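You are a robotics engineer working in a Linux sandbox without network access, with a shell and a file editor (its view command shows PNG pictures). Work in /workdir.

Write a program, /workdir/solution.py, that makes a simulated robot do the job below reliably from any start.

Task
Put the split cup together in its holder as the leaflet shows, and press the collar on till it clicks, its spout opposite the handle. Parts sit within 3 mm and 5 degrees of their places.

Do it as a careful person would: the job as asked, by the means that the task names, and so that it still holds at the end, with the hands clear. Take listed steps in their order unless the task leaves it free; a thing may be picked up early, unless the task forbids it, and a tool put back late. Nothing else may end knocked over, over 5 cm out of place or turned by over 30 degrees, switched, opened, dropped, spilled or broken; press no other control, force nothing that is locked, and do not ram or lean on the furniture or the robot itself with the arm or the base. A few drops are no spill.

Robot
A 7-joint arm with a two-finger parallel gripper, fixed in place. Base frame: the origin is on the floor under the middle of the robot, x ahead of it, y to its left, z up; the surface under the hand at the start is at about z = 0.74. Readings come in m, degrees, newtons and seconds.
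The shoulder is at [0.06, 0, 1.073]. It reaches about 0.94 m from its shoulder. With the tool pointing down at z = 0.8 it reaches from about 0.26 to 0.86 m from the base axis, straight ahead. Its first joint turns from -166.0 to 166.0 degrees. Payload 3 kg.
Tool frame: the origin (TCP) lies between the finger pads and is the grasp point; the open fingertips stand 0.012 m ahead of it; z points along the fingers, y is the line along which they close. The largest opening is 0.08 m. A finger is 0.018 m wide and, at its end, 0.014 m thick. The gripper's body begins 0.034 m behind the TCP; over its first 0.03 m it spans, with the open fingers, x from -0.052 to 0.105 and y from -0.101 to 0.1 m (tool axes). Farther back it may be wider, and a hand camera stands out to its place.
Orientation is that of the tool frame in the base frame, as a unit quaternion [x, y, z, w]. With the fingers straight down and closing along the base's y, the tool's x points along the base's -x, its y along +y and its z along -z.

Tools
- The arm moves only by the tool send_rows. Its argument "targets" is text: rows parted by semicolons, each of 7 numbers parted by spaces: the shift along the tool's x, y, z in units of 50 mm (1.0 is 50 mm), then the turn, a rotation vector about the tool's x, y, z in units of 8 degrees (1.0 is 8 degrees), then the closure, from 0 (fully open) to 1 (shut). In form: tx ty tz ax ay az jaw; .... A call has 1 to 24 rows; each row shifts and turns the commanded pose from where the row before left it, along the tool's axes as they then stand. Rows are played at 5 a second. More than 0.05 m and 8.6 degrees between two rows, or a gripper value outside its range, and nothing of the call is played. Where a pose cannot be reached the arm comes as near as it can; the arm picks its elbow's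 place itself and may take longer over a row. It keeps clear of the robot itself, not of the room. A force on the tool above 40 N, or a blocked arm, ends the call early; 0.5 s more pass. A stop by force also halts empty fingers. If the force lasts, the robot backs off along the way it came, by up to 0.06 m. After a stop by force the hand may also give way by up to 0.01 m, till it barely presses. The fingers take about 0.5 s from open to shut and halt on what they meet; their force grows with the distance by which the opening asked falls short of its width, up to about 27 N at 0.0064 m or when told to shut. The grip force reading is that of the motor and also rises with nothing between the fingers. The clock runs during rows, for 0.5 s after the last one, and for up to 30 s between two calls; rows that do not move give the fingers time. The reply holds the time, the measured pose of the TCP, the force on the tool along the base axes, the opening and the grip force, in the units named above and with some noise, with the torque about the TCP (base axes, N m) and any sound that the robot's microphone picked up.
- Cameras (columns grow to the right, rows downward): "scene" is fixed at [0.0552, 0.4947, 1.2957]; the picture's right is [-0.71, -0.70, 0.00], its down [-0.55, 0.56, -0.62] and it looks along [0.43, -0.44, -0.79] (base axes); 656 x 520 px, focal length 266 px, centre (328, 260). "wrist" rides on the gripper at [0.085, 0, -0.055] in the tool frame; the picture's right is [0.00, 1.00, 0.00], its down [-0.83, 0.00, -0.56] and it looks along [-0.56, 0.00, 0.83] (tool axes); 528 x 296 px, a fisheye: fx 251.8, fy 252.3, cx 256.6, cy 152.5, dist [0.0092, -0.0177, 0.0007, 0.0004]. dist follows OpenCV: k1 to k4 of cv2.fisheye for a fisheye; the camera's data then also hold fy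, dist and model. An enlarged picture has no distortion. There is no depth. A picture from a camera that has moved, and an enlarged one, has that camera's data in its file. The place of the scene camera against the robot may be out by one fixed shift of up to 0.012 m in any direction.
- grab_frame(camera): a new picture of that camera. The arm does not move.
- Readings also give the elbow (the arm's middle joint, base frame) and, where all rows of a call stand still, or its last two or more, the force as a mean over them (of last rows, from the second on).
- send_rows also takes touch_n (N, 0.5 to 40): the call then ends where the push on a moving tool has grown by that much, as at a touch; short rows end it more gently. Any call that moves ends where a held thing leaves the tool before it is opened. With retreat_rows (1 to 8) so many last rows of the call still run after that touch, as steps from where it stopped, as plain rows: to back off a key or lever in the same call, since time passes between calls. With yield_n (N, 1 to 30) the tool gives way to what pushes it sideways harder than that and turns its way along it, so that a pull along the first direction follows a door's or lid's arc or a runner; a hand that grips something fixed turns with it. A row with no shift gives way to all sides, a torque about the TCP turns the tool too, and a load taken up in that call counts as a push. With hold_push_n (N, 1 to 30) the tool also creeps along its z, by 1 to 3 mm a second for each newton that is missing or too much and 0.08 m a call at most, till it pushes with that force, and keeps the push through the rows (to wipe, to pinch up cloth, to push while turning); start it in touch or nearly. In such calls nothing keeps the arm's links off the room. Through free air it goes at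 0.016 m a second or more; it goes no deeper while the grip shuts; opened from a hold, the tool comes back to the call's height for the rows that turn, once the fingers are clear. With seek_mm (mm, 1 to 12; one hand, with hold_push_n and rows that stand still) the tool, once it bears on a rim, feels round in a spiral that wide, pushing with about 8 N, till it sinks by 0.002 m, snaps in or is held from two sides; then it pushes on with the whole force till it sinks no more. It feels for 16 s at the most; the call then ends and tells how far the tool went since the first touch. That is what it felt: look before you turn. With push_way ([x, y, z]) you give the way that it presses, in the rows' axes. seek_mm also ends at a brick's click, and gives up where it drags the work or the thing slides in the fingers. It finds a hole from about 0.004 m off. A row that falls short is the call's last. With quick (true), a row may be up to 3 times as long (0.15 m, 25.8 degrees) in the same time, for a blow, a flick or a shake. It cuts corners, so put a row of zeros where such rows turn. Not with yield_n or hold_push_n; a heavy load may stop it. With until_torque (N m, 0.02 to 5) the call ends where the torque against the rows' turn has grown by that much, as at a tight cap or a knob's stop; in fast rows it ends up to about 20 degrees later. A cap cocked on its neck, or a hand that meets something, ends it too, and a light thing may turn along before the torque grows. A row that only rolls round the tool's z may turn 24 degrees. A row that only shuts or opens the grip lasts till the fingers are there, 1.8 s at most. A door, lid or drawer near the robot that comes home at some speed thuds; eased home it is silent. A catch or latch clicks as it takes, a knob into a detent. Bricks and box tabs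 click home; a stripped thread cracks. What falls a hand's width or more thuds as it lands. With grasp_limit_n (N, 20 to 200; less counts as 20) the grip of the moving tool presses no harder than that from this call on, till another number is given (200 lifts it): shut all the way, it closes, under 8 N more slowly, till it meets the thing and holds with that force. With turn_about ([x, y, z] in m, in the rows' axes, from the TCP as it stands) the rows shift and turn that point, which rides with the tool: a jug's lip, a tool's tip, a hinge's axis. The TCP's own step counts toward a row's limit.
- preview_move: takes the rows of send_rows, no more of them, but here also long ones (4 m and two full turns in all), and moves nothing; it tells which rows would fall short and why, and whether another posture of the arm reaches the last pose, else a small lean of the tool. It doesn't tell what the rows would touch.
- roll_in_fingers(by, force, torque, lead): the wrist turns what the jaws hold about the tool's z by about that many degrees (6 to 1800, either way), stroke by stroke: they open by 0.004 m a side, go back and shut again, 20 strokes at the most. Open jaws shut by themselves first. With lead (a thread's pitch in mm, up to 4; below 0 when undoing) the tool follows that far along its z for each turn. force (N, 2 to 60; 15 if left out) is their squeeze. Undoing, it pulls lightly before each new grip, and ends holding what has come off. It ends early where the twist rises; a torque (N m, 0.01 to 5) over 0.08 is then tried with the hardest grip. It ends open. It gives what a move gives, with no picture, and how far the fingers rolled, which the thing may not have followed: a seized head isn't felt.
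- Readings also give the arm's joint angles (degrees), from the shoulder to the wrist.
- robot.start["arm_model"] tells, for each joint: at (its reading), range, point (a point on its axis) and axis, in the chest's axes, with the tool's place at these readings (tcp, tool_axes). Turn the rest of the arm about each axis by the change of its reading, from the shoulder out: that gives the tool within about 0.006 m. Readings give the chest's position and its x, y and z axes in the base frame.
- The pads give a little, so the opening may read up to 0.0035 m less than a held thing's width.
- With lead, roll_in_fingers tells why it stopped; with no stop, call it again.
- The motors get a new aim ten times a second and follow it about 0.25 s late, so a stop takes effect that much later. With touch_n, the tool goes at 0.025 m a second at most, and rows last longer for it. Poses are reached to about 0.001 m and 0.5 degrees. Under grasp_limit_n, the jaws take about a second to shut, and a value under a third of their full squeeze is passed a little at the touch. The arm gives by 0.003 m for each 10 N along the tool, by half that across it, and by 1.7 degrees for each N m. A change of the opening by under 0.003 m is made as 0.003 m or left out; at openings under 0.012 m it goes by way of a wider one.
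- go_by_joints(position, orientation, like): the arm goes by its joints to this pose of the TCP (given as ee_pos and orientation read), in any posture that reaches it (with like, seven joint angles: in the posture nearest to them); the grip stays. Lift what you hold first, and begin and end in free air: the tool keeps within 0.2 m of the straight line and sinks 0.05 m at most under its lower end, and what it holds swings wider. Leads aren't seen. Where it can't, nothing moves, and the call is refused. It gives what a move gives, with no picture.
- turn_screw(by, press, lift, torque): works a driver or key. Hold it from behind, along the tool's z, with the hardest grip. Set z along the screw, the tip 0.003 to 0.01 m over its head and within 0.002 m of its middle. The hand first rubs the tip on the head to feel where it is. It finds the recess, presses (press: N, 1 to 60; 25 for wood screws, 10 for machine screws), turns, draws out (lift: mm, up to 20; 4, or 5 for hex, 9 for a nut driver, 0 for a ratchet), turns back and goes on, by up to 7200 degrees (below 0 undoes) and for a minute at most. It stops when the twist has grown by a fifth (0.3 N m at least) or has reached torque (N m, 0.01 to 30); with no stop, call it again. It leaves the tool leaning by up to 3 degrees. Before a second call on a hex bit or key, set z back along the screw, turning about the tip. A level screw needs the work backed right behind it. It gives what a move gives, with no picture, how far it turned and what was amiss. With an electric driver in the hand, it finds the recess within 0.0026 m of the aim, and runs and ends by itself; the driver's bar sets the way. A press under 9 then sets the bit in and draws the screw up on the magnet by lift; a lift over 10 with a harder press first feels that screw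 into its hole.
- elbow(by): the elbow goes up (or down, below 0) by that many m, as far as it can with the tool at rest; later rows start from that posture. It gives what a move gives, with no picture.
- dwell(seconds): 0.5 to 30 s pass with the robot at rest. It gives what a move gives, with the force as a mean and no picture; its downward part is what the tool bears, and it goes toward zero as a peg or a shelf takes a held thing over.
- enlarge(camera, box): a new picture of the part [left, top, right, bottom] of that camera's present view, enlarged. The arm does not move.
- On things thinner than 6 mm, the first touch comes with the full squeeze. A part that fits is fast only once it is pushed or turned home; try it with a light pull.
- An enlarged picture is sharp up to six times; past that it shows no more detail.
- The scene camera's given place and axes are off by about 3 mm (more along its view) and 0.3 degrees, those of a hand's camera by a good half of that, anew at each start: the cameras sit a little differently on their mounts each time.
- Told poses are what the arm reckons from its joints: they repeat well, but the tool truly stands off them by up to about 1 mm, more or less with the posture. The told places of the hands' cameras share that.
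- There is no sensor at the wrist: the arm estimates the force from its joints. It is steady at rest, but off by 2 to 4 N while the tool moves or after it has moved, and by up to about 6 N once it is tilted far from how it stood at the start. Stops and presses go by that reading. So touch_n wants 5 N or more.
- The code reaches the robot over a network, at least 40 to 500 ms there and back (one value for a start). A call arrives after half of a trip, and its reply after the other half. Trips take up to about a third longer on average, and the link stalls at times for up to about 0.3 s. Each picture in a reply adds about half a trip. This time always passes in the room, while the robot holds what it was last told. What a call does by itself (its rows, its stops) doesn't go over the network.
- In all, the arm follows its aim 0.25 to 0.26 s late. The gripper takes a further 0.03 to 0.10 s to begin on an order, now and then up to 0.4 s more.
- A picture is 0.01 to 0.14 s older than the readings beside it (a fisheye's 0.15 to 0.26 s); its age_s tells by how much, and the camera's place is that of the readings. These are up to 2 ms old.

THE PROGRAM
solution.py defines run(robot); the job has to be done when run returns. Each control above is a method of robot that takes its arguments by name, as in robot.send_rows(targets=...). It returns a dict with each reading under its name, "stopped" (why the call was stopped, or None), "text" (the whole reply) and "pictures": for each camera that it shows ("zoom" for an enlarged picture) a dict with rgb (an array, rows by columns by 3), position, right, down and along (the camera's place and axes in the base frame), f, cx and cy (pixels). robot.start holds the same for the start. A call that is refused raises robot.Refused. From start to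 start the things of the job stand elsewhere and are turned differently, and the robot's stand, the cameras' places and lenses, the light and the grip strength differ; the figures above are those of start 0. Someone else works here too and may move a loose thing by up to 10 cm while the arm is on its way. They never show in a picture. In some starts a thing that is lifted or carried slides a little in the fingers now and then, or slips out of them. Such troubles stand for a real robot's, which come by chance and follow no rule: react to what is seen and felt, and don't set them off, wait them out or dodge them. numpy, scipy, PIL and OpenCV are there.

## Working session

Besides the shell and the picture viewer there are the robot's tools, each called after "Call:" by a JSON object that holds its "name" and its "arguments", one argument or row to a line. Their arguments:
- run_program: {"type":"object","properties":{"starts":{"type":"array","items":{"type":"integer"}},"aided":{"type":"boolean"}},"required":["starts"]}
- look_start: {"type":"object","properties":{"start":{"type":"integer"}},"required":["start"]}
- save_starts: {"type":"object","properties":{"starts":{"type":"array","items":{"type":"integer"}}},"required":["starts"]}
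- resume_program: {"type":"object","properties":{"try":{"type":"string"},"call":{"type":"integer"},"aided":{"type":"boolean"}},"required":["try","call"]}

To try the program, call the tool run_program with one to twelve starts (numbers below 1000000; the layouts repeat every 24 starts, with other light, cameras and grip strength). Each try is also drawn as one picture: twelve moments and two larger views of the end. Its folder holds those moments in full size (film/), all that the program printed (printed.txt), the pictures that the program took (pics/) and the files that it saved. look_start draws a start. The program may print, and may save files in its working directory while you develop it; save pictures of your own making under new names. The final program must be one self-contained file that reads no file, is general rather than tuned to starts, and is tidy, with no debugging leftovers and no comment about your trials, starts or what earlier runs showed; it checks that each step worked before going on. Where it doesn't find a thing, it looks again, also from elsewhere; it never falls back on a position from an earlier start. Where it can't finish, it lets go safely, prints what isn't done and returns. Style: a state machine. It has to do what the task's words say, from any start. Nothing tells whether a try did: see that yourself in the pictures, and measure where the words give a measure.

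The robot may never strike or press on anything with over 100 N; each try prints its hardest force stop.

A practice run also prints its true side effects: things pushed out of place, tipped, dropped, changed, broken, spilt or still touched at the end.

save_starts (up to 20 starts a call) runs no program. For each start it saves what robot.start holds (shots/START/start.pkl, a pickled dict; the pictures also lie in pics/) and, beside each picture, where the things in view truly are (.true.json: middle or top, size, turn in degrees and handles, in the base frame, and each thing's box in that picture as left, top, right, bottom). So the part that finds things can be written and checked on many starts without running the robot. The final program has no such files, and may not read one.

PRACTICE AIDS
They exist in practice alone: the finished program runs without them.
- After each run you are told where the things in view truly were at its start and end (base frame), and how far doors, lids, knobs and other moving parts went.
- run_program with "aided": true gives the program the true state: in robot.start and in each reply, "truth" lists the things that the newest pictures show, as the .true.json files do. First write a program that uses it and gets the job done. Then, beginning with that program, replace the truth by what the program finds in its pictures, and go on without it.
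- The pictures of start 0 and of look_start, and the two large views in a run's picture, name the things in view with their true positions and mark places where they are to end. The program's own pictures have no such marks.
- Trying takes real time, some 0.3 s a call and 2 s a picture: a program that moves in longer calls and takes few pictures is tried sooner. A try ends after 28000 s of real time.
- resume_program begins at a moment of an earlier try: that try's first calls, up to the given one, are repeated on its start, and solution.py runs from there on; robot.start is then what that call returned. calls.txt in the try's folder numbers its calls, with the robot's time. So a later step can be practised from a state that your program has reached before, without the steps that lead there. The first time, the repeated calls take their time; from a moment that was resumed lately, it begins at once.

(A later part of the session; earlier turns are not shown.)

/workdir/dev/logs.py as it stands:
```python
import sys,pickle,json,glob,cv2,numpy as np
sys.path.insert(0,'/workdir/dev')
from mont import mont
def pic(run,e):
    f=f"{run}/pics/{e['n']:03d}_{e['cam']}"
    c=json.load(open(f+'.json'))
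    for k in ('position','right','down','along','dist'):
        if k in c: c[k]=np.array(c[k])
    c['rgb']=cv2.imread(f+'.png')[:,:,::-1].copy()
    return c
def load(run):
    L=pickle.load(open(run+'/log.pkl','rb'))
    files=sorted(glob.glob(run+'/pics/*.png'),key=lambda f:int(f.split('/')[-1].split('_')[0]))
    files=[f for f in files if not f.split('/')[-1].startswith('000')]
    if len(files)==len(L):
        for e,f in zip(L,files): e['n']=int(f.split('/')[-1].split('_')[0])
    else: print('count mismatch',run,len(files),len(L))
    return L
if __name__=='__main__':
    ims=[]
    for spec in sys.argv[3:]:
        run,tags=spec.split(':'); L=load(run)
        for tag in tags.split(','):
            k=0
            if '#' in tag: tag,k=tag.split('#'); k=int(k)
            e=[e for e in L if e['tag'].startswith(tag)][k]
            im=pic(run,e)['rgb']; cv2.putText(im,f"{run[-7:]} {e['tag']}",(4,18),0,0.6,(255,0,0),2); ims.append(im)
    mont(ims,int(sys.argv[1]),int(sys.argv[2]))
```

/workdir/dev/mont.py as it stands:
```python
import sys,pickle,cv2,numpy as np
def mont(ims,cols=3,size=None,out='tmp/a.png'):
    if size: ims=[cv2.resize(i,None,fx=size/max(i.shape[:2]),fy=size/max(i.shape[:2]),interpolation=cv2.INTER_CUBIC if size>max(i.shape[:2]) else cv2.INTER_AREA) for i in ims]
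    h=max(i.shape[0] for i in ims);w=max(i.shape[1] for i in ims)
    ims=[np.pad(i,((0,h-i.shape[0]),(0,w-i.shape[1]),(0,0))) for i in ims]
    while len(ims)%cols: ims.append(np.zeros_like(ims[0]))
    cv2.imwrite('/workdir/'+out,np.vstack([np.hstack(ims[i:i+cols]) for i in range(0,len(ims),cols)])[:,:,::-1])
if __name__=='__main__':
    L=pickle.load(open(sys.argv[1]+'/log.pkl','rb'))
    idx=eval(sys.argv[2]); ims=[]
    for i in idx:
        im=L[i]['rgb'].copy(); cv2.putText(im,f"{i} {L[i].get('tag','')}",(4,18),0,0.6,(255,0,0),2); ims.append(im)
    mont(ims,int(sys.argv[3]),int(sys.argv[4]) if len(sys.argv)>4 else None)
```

Call:
{"name": "run_program", "arguments": {
  "starts": [133,134,135,136,137,138,139,140,141,142,143,144]
}}

```text
start 133: the program ran to its end; ended at 303 s after 205 calls; force stops 0; side effects: none; picture: runs/037_start133/film.png
truly, at the start (base frame, m): short divider middle [0.045, 0.707, 0.775], turned -35.0 degrees; medium divider middle [-0.01, 0.629, 0.775], turned -35.0 degrees; long divider middle [0.064, 0.734, 0.775], turned -35.0 degrees; medium divider middle [0.027, 0.681, 0.775], turned -35.0 degrees; short divider middle [0.009, 0.655, 0.775], turned -35.0 degrees; slide-in handle middle [0.373, 0.599, 0.756], turned 9.0 degrees; spout collar middle [0.38, 0.712, 0.752], turned -2.0 degrees; slotted block middle [0.027, 0.681, 0.751], turned -35.0 degrees; split cup body middle [0.209, 0.737, 0.777], turned 0.0 degrees; pouring strainer middle [-0.195, 0.577, 0.757], turned 0.0 degrees
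truly, at the end (base frame, m): short divider middle [0.204, 0.772, 0.779], turned 1.0 degrees; medium divider middle [0.204, 0.755, 0.779], turned 0.0 degrees; long divider middle [0.204, 0.738, 0.779], turned 0.0 degrees; medium divider middle [0.205, 0.721, 0.779], turned 0.0 degrees; short divider middle [0.205, 0.704, 0.779], turned 0.0 degrees; slide-in handle middle [0.281, 0.738, 0.782], turned 0.0 degrees; spout collar middle [0.201, 0.738, 0.812], turned 0.0 degrees; split cup body middle [0.209, 0.738, 0.777], turned 0.0 degrees; slotted block middle [0.027, 0.68, 0.751], turned -35.0 degrees; split cup leaflet middle [0.163, 0.996, 0.873], turned 5.0 degrees
Done: the dividers and the handle are in their seats, and the collar has clicked. END t303 calls 205

start 134: the program ran to its end; ended at 329 s after 207 calls; force stops 0; side effects: none; picture: runs/037_start134/film.png
truly, at the start (base frame, m): short divider middle [0.413, 0.507, 0.775], turned -35.0 degrees; medium divider middle [0.359, 0.428, 0.775], turned -35.0 degrees; long divider middle [0.432, 0.533, 0.775], turned -35.0 degrees; medium divider middle [0.395, 0.481, 0.775], turned -35.0 degrees; short divider middle [0.377, 0.454, 0.775], turned -35.0 degrees; slide-in handle middle [0.341, 0.303, 0.756], turned -21.0 degrees; spout collar middle [0.614, 0.205, 0.752], turned 178.0 degrees; split cup body middle [0.528, 0.373, 0.777], turned -45.0 degrees; slotted block middle [0.395, 0.481, 0.751], turned -35.0 degrees
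truly, at the end (base frame, m): short divider middle [0.549, 0.401, 0.779], turned 135.0 degrees; medium divider middle [0.537, 0.388, 0.779], turned 135.0 degrees; long divider middle [0.525, 0.376, 0.779], turned 135.0 degrees; medium divider middle [0.513, 0.364, 0.779], turned 135.0 degrees; short divider middle [0.502, 0.352, 0.779], turned 135.0 degrees; slide-in handle middle [0.579, 0.322, 0.782], turned -45.0 degrees; spout collar middle [0.522, 0.379, 0.812], turned -45.0 degrees; split cup body middle [0.528, 0.373, 0.777], turned -45.0 degrees; slotted block middle [0.395, 0.48, 0.751], turned -34.0 degrees; split cup leaflet middle [0.703, 0.573, 0.873], turned -50.0 degrees
Done: the dividers and the handle are in their seats, and the collar has clicked. END t329 calls 207

start 135: the program ran to its end; ended at 339 s after 190 calls; force stops 0; side effects: none; picture: runs/037_start135/film.png
truly, at the start (base frame, m): short divider middle [0.532, 0.596, 0.775], turned -8.0 degrees; medium divider middle [0.52, 0.5, 0.775], turned -8.0 degrees; long divider middle [0.536, 0.627, 0.775], turned -8.0 degrees; medium divider middle [0.528, 0.564, 0.775], turned -8.0 degrees; short divider middle [0.524, 0.532, 0.775], turned -8.0 degrees; slide-in handle middle [0.705, 0.483, 0.756], turned 159.0 degrees; spout collar middle [0.681, 0.2, 0.752], turned -39.0 degrees; split cup body middle [0.634, 0.409, 0.777], turned -45.0 degrees
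truly, at the end (base frame, m): short divider middle [0.655, 0.436, 0.779], turned 135.0 degrees; medium divider middle [0.643, 0.424, 0.779], turned 135.0 degrees; long divider middle [0.631, 0.412, 0.779], turned 135.0 degrees; medium divider middle [0.619, 0.4, 0.779], turned 135.0 degrees; short divider middle [0.607, 0.388, 0.779], turned 135.0 degrees; slide-in handle middle [0.686, 0.358, 0.782], turned -45.0 degrees; spout collar middle [0.628, 0.415, 0.812], turned -46.0 degrees; split cup body middle [0.634, 0.409, 0.777], turned -45.0 degrees; slotted block middle [0.528, 0.565, 0.751], turned -7.0 degrees; split cup leaflet middle [0.827, 0.57, 0.873], turned -42.0 degrees
Done: the dividers and the handle are in their seats, and the collar has clicked. END t339 calls 190

start 136: the program ran to its end; ended at 291 s after 192 calls; force stops 0; side effects: none; picture: runs/037_start136/film.png
truly, at the start (base frame, m): short divider middle [0.797, 0.129, 0.775], turned -96.0 degrees; medium divider middle [0.702, 0.139, 0.775], turned -96.0 degrees; long divider middle [0.829, 0.125, 0.775], turned -96.0 degrees; medium divider middle [0.765, 0.132, 0.775], turned -96.0 degrees; short divider middle [0.733, 0.135, 0.775], turned -96.0 degrees; slide-in handle middle [0.603, 0.112, 0.756], turned 52.0 degrees; spout collar middle [0.883, -0.226, 0.752], turned 66.0 degrees; slotted block middle [0.765, 0.132, 0.751], turned -96.0 degrees; split cup body middle [0.787, -0.059, 0.777], turned -90.0 degrees; pouring strainer middle [0.627, 0.345, 0.757], turned -90.0 degrees
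truly, at the end (base frame, m): short divider middle [0.753, -0.056, 0.779], turned -90.0 degrees; medium divider middle [0.805, -0.056, 0.779], turned -90.0 degrees; long divider middle [0.788, -0.055, 0.779], turned -90.0 degrees; medium divider middle [0.77, -0.056, 0.779], turned -90.0 degrees; short divider middle [0.822, -0.055, 0.779], turned -90.0 degrees; slide-in handle middle [0.787, -0.132, 0.782], turned -90.0 degrees; spout collar middle [0.787, -0.051, 0.812], turned -90.0 degrees; split cup body middle [0.787, -0.06, 0.777], turned -90.0 degrees; slotted block middle [0.765, 0.132, 0.751], turned -96.0 degrees; split cup leaflet middle [1.085, -0.062, 0.873], turned -93.0 degrees
Done: the dividers and the handle are in their seats, and the collar has clicked. END t291 calls 192

start 137: the program ran to its end; ended at 296 s after 193 calls; force stops 0; side effects: none; picture: runs/037_start137/film.png
truly, at the start (base frame, m): short divider middle [0.375, 0.523, 0.775], turned -46.0 degrees; medium divider middle [0.306, 0.456, 0.775], turned -46.0 degrees; long divider middle [0.398, 0.545, 0.775], turned -46.0 degrees; medium divider middle [0.352, 0.501, 0.775], turned -46.0 degrees; short divider middle [0.329, 0.478, 0.775], turned -46.0 degrees; slide-in handle middle [0.539, 0.519, 0.756], turned 96.0 degrees; spout collar middle [0.606, 0.3, 0.752], turned -104.0 degrees; split cup body middle [0.492, 0.409, 0.777], turned -45.0 degrees; slotted block middle [0.352, 0.501, 0.751], turned -46.0 degrees
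truly, at the end (base frame, m): short divider middle [0.513, 0.436, 0.779], turned -45.0 degrees; medium divider middle [0.501, 0.424, 0.779], turned -45.0 degrees; long divider middle [0.489, 0.412, 0.779], turned -45.0 degrees; medium divider middle [0.478, 0.4, 0.779], turned -45.0 degrees; short divider middle [0.465, 0.388, 0.779], turned -44.0 degrees; slide-in handle middle [0.544, 0.358, 0.782], turned -45.0 degrees; spout collar middle [0.487, 0.415, 0.812], turned -45.0 degrees; split cup body middle [0.492, 0.409, 0.777], turned -45.0 degrees; slotted block middle [0.352, 0.501, 0.751], turned -45.0 degrees; split cup leaflet middle [0.699, 0.62, 0.873], turned -37.0 degrees
Done: the dividers and the handle are in their seats, and the collar has clicked. END t296 calls 193

start 138: the program ran to its end; ended at 354 s after 188 calls; force stops 0; side effects: none; picture: runs/037_start138/film.png
truly, at the start (base frame, m): short divider middle [0.428, 0.51, 0.775], turned -15.0 degrees; medium divider middle [0.404, 0.417, 0.775], turned -15.0 degrees; long divider middle [0.437, 0.541, 0.775], turned -15.0 degrees; medium divider middle [0.42, 0.479, 0.775], turned -15.0 degrees; short divider middle [0.412, 0.448, 0.775], turned -15.0 degrees; slide-in handle middle [0.501, 0.218, 0.756], turned 145.0 degrees; spout collar middle [0.728, 0.251, 0.752], turned -94.0 degrees; pouring strainer middle [0.199, 0.546, 0.757], turned -45.0 degrees; small white canvas middle [0.093, 0.751, 0.748], turned -45.0 degrees; drip tray middle [0.323, 0.67, 0.747], turned -45.0 degrees
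truly, at the end (base frame, m): short divider middle [0.619, 0.401, 0.779], turned 136.0 degrees; medium divider middle [0.607, 0.389, 0.779], turned 136.0 degrees; long divider middle [0.595, 0.377, 0.779], turned 136.0 degrees; medium divider middle [0.584, 0.364, 0.779], turned 136.0 degrees; short divider middle [0.572, 0.352, 0.779], turned 136.0 degrees; slide-in handle middle [0.651, 0.323, 0.782], turned -44.0 degrees; spout collar middle [0.593, 0.379, 0.812], turned -44.0 degrees; split cup body middle [0.599, 0.374, 0.777], turned -44.0 degrees; slotted block middle [0.42, 0.478, 0.751], turned -14.0 degrees; split cup leaflet middle [0.807, 0.531, 0.873], turned -39.0 degrees
Done: the dividers and the handle are in their seats, and the collar has clicked. END t354 calls 188

start 139: the program ran to its end; ended at 352 s after 168 calls; force stops 0; side effects: none; picture: runs/037_start139/film.png
truly, at the start (base frame, m): short divider middle [0.435, 0.555, 0.775], turned -34.0 degrees; medium divider middle [0.382, 0.475, 0.775], turned -34.0 degrees; long divider middle [0.452, 0.582, 0.775], turned -34.0 degrees; medium divider middle [0.417, 0.528, 0.775], turned -34.0 degrees; short divider middle [0.399, 0.502, 0.775], turned -34.0 degrees; slide-in handle middle [0.528, 0.128, 0.756], turned -60.0 degrees; spout collar middle [0.672, 0.242, 0.752], turned 77.0 degrees; split cup body middle [0.528, 0.373, 0.777], turned -45.0 degrees; slotted block middle [0.417, 0.528, 0.751], turned -34.0 degrees
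truly, at the end (base frame, m): short divider middle [0.435, 0.555, 0.775], turned -34.0 degrees; medium divider middle [0.537, 0.388, 0.779], turned 135.0 degrees; long divider middle [0.524, 0.377, 0.779], turned 135.0 degrees; medium divider middle [0.469, 0.449, 0.752], turned 45.0 degrees; short divider middle [0.4, 0.502, 0.775], turned -34.0 degrees; slide-in handle middle [0.528, 0.128, 0.756], turned -60.0 degrees; spout collar middle [0.672, 0.242, 0.752], turned 77.0 degrees; split cup body middle [0.528, 0.373, 0.777], turned -45.0 degrees; slotted block middle [0.418, 0.529, 0.751], turned -34.0 degrees
Not done: medium divider, short divider, short divider, handle, collar END t351 calls 168

start 140: the program ran to its end; ended at 292 s after 189 calls; force stops 1, the hardest at 40 N; side effects: split collar is still touched; picture: runs/037_start140/film.png
truly, at the start (base frame, m): short divider middle [-0.006, 0.709, 0.775], turned 6.0 degrees; medium divider middle [0.005, 0.613, 0.775], turned 6.0 degrees; long divider middle [-0.01, 0.741, 0.775], turned 6.0 degrees; medium divider middle [-0.003, 0.677, 0.775], turned 6.0 degrees; short divider middle [0.001, 0.645, 0.775], turned 6.0 degrees; slide-in handle middle [0.183, 0.516, 0.756], turned 23.0 degrees; spout collar middle [0.323, 0.69, 0.752], turned 166.0 degrees; split cup body middle [0.159, 0.687, 0.777], turned 0.0 degrees; slotted block middle [-0.003, 0.677, 0.751], turned 6.0 degrees; pouring strainer middle [-0.245, 0.527, 0.757], turned 0.0 degrees
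truly, at the end (base frame, m): short divider middle [0.155, 0.721, 0.779], turned 180.0 degrees; medium divider middle [0.155, 0.704, 0.779], turned 180.0 degrees; long divider middle [0.155, 0.688, 0.779], turned 180.0 degrees; medium divider middle [0.154, 0.67, 0.779], turned 180.0 degrees; short divider middle [0.155, 0.653, 0.779], turned 180.0 degrees; slide-in handle middle [0.232, 0.687, 0.782], turned 0.0 degrees; spout collar middle [0.362, 0.559, 1.007], turned -143.0 degrees; split cup body middle [0.159, 0.687, 0.777], turned 0.0 degrees
Not done: collar END t292 calls 189

start 141: the program ran to its end; ended at 284 s after 190 calls; force stops 0; side effects: none; picture: runs/037_start141/film.png
truly, at the start (base frame, m): short divider middle [0.403, 0.579, 0.775], turned -43.0 degrees; medium divider middle [0.337, 0.51, 0.775], turned -43.0 degrees; long divider middle [0.425, 0.603, 0.775], turned -43.0 degrees; medium divider middle [0.381, 0.556, 0.775], turned -43.0 degrees; short divider middle [0.359, 0.533, 0.775], turned -43.0 degrees; slide-in handle middle [0.375, 0.36, 0.756], turned -123.0 degrees; spout collar middle [0.66, 0.295, 0.752], turned -150.0 degrees; pouring strainer middle [0.093, 0.581, 0.757], turned -45.0 degrees; drip tray middle [0.217, 0.705, 0.747], turned -45.0 degrees
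truly, at the end (base frame, m): short divider middle [0.514, 0.436, 0.779], turned -45.0 degrees; medium divider middle [0.502, 0.424, 0.779], turned -45.0 degrees; long divider middle [0.49, 0.412, 0.779], turned -45.0 degrees; medium divider middle [0.478, 0.399, 0.779], turned -45.0 degrees; short divider middle [0.466, 0.387, 0.779], turned -45.0 degrees; slide-in handle middle [0.544, 0.358, 0.782], turned -45.0 degrees; spout collar middle [0.487, 0.415, 0.812], turned -46.0 degrees; split cup body middle [0.492, 0.409, 0.777], turned -45.0 degrees; slotted block middle [0.382, 0.556, 0.751], turned -44.0 degrees; split cup leaflet middle [0.675, 0.604, 0.873], turned -53.0 degrees
Done: the dividers and the handle are in their seats, and the collar has clicked. END t283 calls 190

start 142: the program ran to its end; ended at 307 s after 193 calls; force stops 0; side effects: none; picture: runs/037_start142/film.png
truly, at the start (base frame, m): short divider middle [0.382, 0.447, 0.775], turned -21.0 degrees; medium divider middle [0.348, 0.357, 0.775], turned -21.0 degrees; long divider middle [0.394, 0.477, 0.775], turned -21.0 degrees; medium divider middle [0.371, 0.417, 0.775], turned -21.0 degrees; short divider middle [0.36, 0.387, 0.775], turned -21.0 degrees; slide-in handle middle [0.468, 0.21, 0.756], turned -5.0 degrees; spout collar middle [0.633, 0.244, 0.752], turned 60.0 degrees; slotted block middle [0.371, 0.417, 0.751], turned -21.0 degrees; split cup body middle [0.528, 0.373, 0.777], turned -45.0 degrees; pouring strainer middle [0.129, 0.546, 0.757], turned -45.0 degrees; drip tray middle [0.252, 0.67, 0.747], turned -45.0 degrees; split cup leaflet middle [0.744, 0.549, 0.873], turned -31.0 degrees
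truly, at the end (base frame, m): short divider middle [0.5, 0.353, 0.779], turned 135.0 degrees; medium divider middle [0.537, 0.389, 0.779], turned 135.0 degrees; long divider middle [0.525, 0.376, 0.779], turned 135.0 degrees; medium divider middle [0.512, 0.365, 0.779], turned 135.0 degrees; short divider middle [0.549, 0.401, 0.779], turned 135.0 degrees; slide-in handle middle [0.579, 0.322, 0.782], turned -45.0 degrees; spout collar middle [0.522, 0.38, 0.812], turned -46.0 degrees; split cup body middle [0.528, 0.374, 0.777], turned -45.0 degrees; slotted block middle [0.371, 0.417, 0.751], turned -20.0 degrees; split cup leaflet middle [0.744, 0.549, 0.873], turned -31.0 degrees
Done: the dividers and the handle are in their seats, and the collar has clicked. END t307 calls 193

start 143: the program ran to its end; ended at 327 s after 206 calls; force stops 0; side effects: none; picture: runs/037_start143/film.png
truly, at the start (base frame, m): short divider middle [0.019, 0.709, 0.775], turned 29.0 degrees; medium divider middle [0.065, 0.624, 0.775], turned 29.0 degrees; long divider middle [0.004, 0.737, 0.775], turned 29.0 degrees; medium divider middle [0.035, 0.681, 0.775], turned 29.0 degrees; short divider middle [0.05, 0.653, 0.775], turned 29.0 degrees; slide-in handle middle [0.393, 0.503, 0.756], turned -64.0 degrees; spout collar middle [0.376, 0.697, 0.752], turned -161.0 degrees; split cup body middle [0.209, 0.637, 0.777], turned 0.0 degrees
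truly, at the end (base frame, m): short divider middle [0.204, 0.671, 0.779], turned -180.0 degrees; medium divider middle [0.205, 0.654, 0.779], turned -180.0 degrees; long divider middle [0.205, 0.637, 0.779], turned -180.0 degrees; medium divider middle [0.205, 0.621, 0.779], turned -180.0 degrees; short divider middle [0.205, 0.603, 0.779], turned -180.0 degrees; slide-in handle middle [0.281, 0.638, 0.782], turned 0.0 degrees; spout collar middle [0.201, 0.637, 0.812], turned 1.0 degrees; split cup body middle [0.209, 0.637, 0.777], turned 0.0 degrees; slotted block middle [0.034, 0.681, 0.751], turned 29.0 degrees; split cup leaflet middle [0.184, 0.934, 0.873], turned -5.0 degrees
Done: the dividers and the handle are in their seats, and the collar has clicked. END t327 calls 206

start 144: the program ran to its end; ended at 356 s after 190 calls; force stops 0; side effects: none; picture: runs/037_start144/film.png
truly, at the start (base frame, m): short divider middle [0.355, 0.499, 0.775], turned -53.0 degrees; medium divider middle [0.279, 0.44, 0.775], turned -53.0 degrees; long divider middle [0.381, 0.518, 0.775], turned -53.0 degrees; medium divider middle [0.33, 0.479, 0.775], turned -53.0 degrees; short divider middle [0.305, 0.46, 0.775], turned -53.0 degrees; slide-in handle middle [0.503, 0.244, 0.756], turned -30.0 degrees; spout collar middle [0.593, 0.287, 0.752], turned -47.0 degrees; split cup body middle [0.457, 0.373, 0.777], turned -45.0 degrees; slotted block middle [0.33, 0.479, 0.751], turned -53.0 degrees; split cup leaflet middle [0.648, 0.547, 0.873], turned -39.0 degrees
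truly, at the end (base frame, m): short divider middle [0.43, 0.352, 0.779], turned -45.0 degrees; medium divider middle [0.466, 0.389, 0.779], turned -45.0 degrees; long divider middle [0.454, 0.376, 0.779], turned -45.0 degrees; medium divider middle [0.442, 0.363, 0.779], turned -45.0 degrees; short divider middle [0.478, 0.4, 0.779], turned -45.0 degrees; slide-in handle middle [0.508, 0.322, 0.782], turned -45.0 degrees; spout collar middle [0.451, 0.379, 0.812], turned -45.0 degrees; split cup body middle [0.457, 0.373, 0.777], turned -45.0 degrees; slotted block middle [0.338, 0.485, 0.751], turned -53.0 degrees; split cup leaflet middle [0.648, 0.547, 0.873], turned -39.0 degrees
Done: the dividers and the handle are in their seats, and the collar has clicked. END t356 calls 190
```

```bash
cd /workdir; python3 dev/sum.py 037
```

```text
133 OK t303  han:faaglAI. | sho/lift#96 slid -8.7
134 OK t329  | lon/grasp#19 sup 0.53 | sho/grasp#97 sup 0.48 | sho/lift#101 slid -20.9 | sho/lift#126 slid -12.0
135 OK t339 
136 OK t291 
137 OK t296  | sho/grasp#90 sup 0.51 | sho/lift#94 slid -9.3 | han/align#144 slid -4.6 | col/align#168 slid -7.9
138 OK t354  | col/lift#164 slid -3.6
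139 FAIL Not done: medium divider, short divider, short divider, handle, collar t351  med:faglAI.faglAR.faafaafafaafafafafaffaafaafX | med/align#74 HEARD thud [0.0, -0.7, 0.6] | med/align#74 STOP stopped in row 14: the held thing left the tool; the commanded po
140 FAIL Not done: collar t292  col:fagR.fX | col/grasp#170 STOP stopped in row 1: the force on the tool passed its limit at 40 N 
141 OK t283  med:faglAI.faglAIR. | med/lift#71 slid -14.5 | med/align#74 slid -19.9 | med/insert#78 STOP stopped in row 4: the held thing left the tool; the commanded pos
142 OK t307 
143 OK t327  han:fagfaglAI.
144 OK t356  | sho/grasp#113 sup 0.46
```

```bash
cd /workdir; tail -22 runs/037_start140/out.txt; python3 dev/logs.py 3 640 "runs/037_start140:find collar#0,approach collar#0,inspect collar#0,find collar#1" "runs/037_start139:find medium#-1,approach medium#-1"; grep -A12 "^approach handle" runs/037_start143/out.txt | head -20
```

```text
insert handle #151 t229
   mouth [-0.4, 0.2, 3.0]  [0.3, 0.1, -0.0]
   mouth [0.3, -0.2, 2.5]  [-0.2, -0.1, -0.0]
   mouth [-0.2, 0.3, 2.6]  [0.3, 0.1, -0.0]
   mouth [-0.2, 0.1, 2.2]  [-0.2, -0.1, -0.0]
   mouth [-0.1, 0.2, -32.7]  [0.2, 0.2, 0.1]
inspect handle #163 t246
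   cup [154.7, 687.3] -0.54 mount [-0.9, -1.1, 3.8]
find collar #166 t248
   sight upright [323.0, 690.0, 752.0] 165.0 0.88
approach collar #168 t252
   sight upright [323.0, 690.0, 752.0] 166.0 0.94
   grip [-19.0, 52.0, 24.0] -160.0 lean 0.1
grasp collar #170 t256
   STOP stopped in row 1: the force on the tool passed its limit at 40 N (the readings are from after the stop); the commanded pose is now the measured one [0.3247, 0.6351, 0.764] [0.8, -0.3, 1.8]
recover collar #173 t263
inspect collar #174 t265
   cup [154.7, 687.3] -0.33 mount [-0.9, -1.1, 3.8]
find collar #177 t272
give_up collar #189 t292
Not done: collar
END t292 calls 189
approach handle #134 t207
   sight upright [394.0, 503.0, 756.0] -65.0 0.97
   grip [1.0, 0.0, 20.0] 180.0 lean 0.3
grasp handle #136 t210
find handle #142 t222
   sight upright [444.0, 554.0, 756.0] -58.0 0.83
approach handle #145 t226
   sight upright [444.0, 554.0, 756.0] -62.0 0.96
   grip [1.0, 0.0, 20.0] 180.0 lean 0.1
grasp handle #147 t229
   hold [1.1, 0.0, 0.0, 0.0, -0.2, -0.0] w 0.0133 sup 0.91 ov 24.0
lift handle #151 t238
   hold [1.1, 0.5, -0.0, 0.2, -0.1, 0.3] w 0.0133 sup 0.86 ov 24.0
align handle #154 t241
   hold [1.1, 0.5, -0.2, 0.4, -0.1, 0.3] w 0.0132 sup 0.95 ov 23.8
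insert handle #157 t244
   mouth [0.3, 0.6, 2.5]  [0.0, -0.0, -0.0]
   mouth [0.1, 0.5, 2.6]  [0.0, -0.0, -0.0]
   mouth [0.1, 0.4, 2.9]  [0.0, -0.0, -0.0]
```

View /workdir/tmp/a.png

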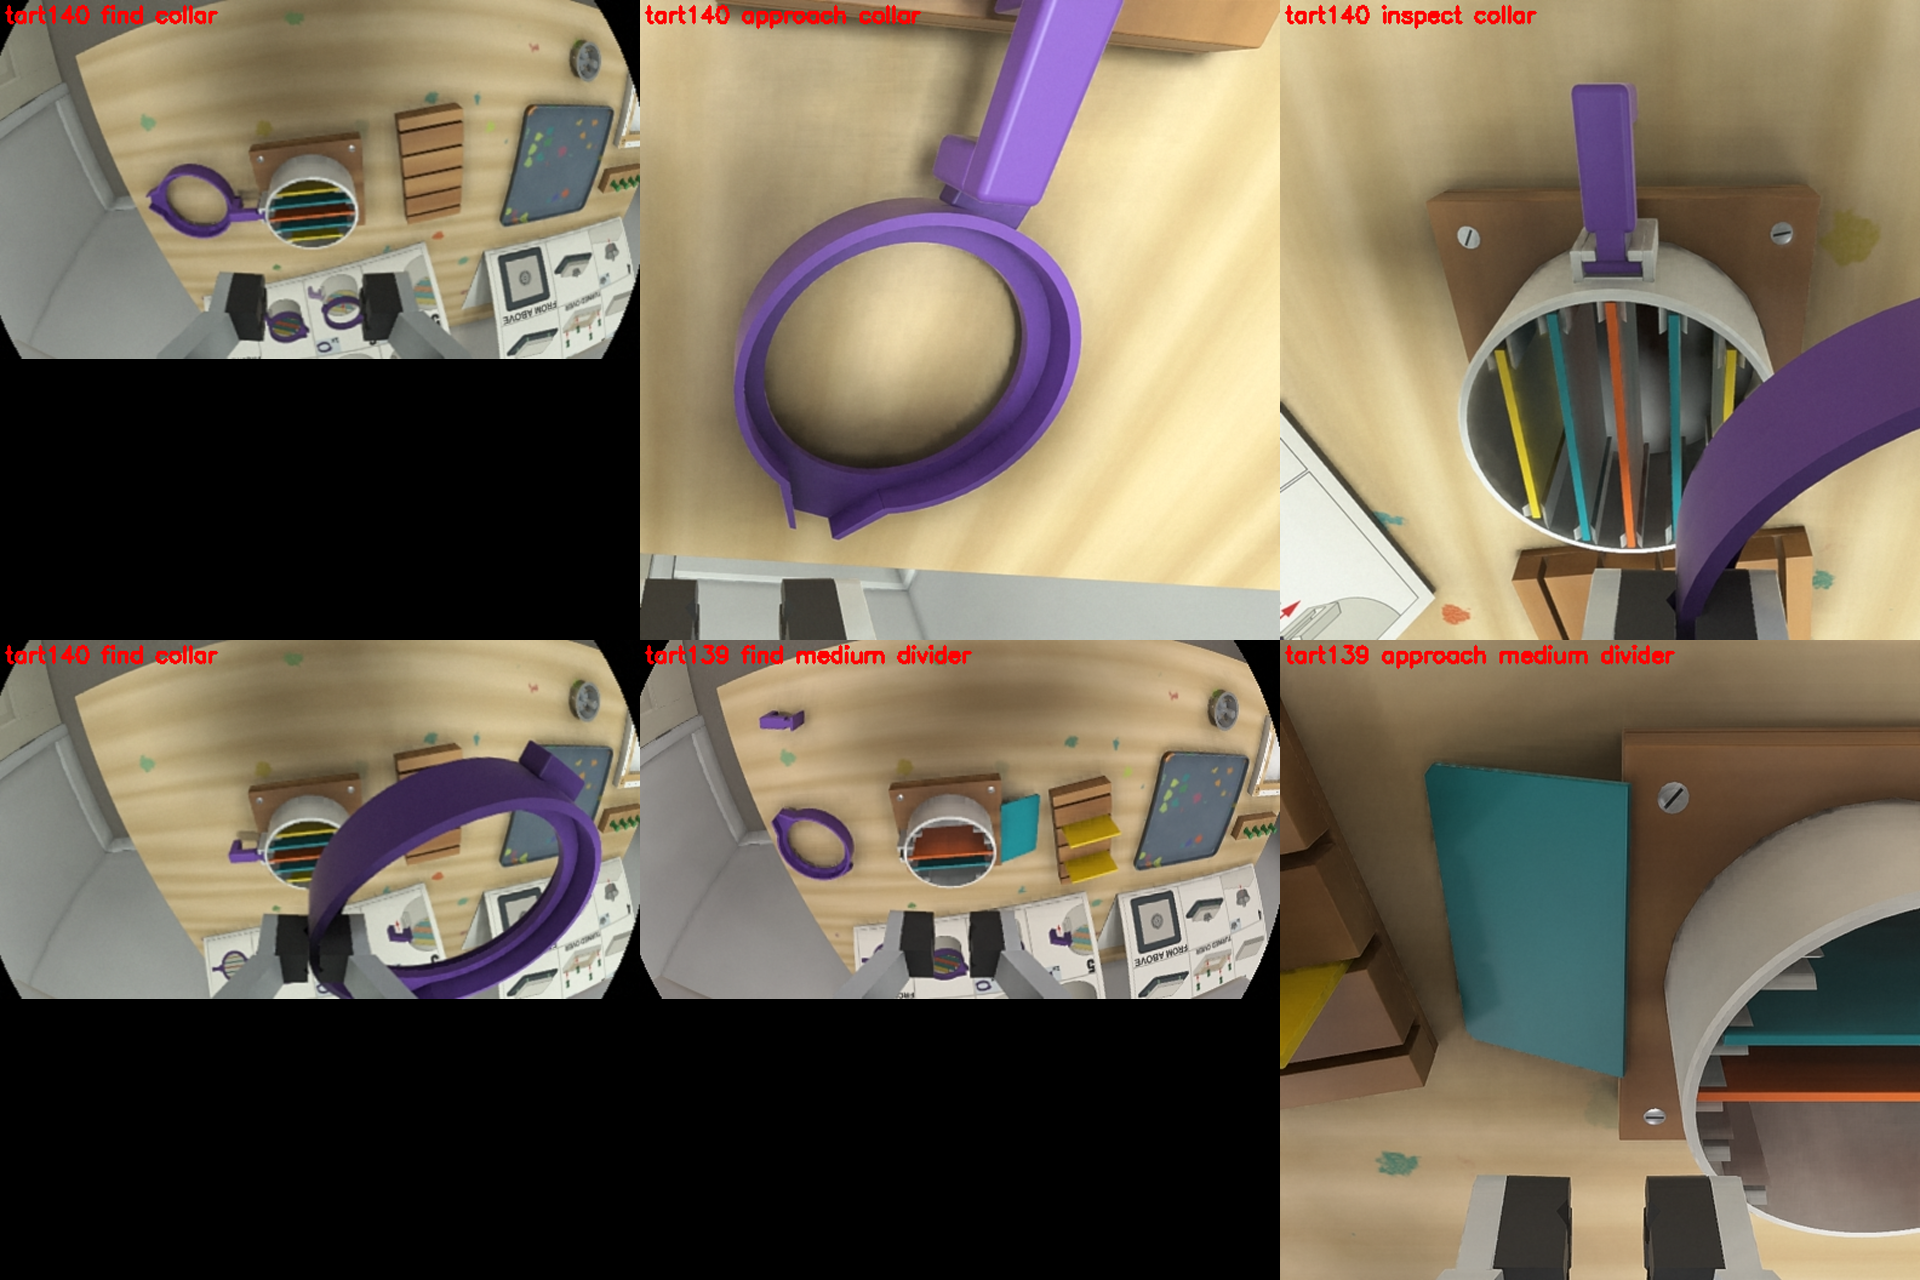

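```bash
cd /workdir
ls runs | grep -c 034; python3 dev/logs.py 4 480 "runs/036_start124:inspect medium#-1" $(for s in 0 2 3 6 7 9 11 12 14 18; do echo "runs/034_start$s:dropped#3"; done) "runs/035_start22:dropped#3"
```

```text
10
```

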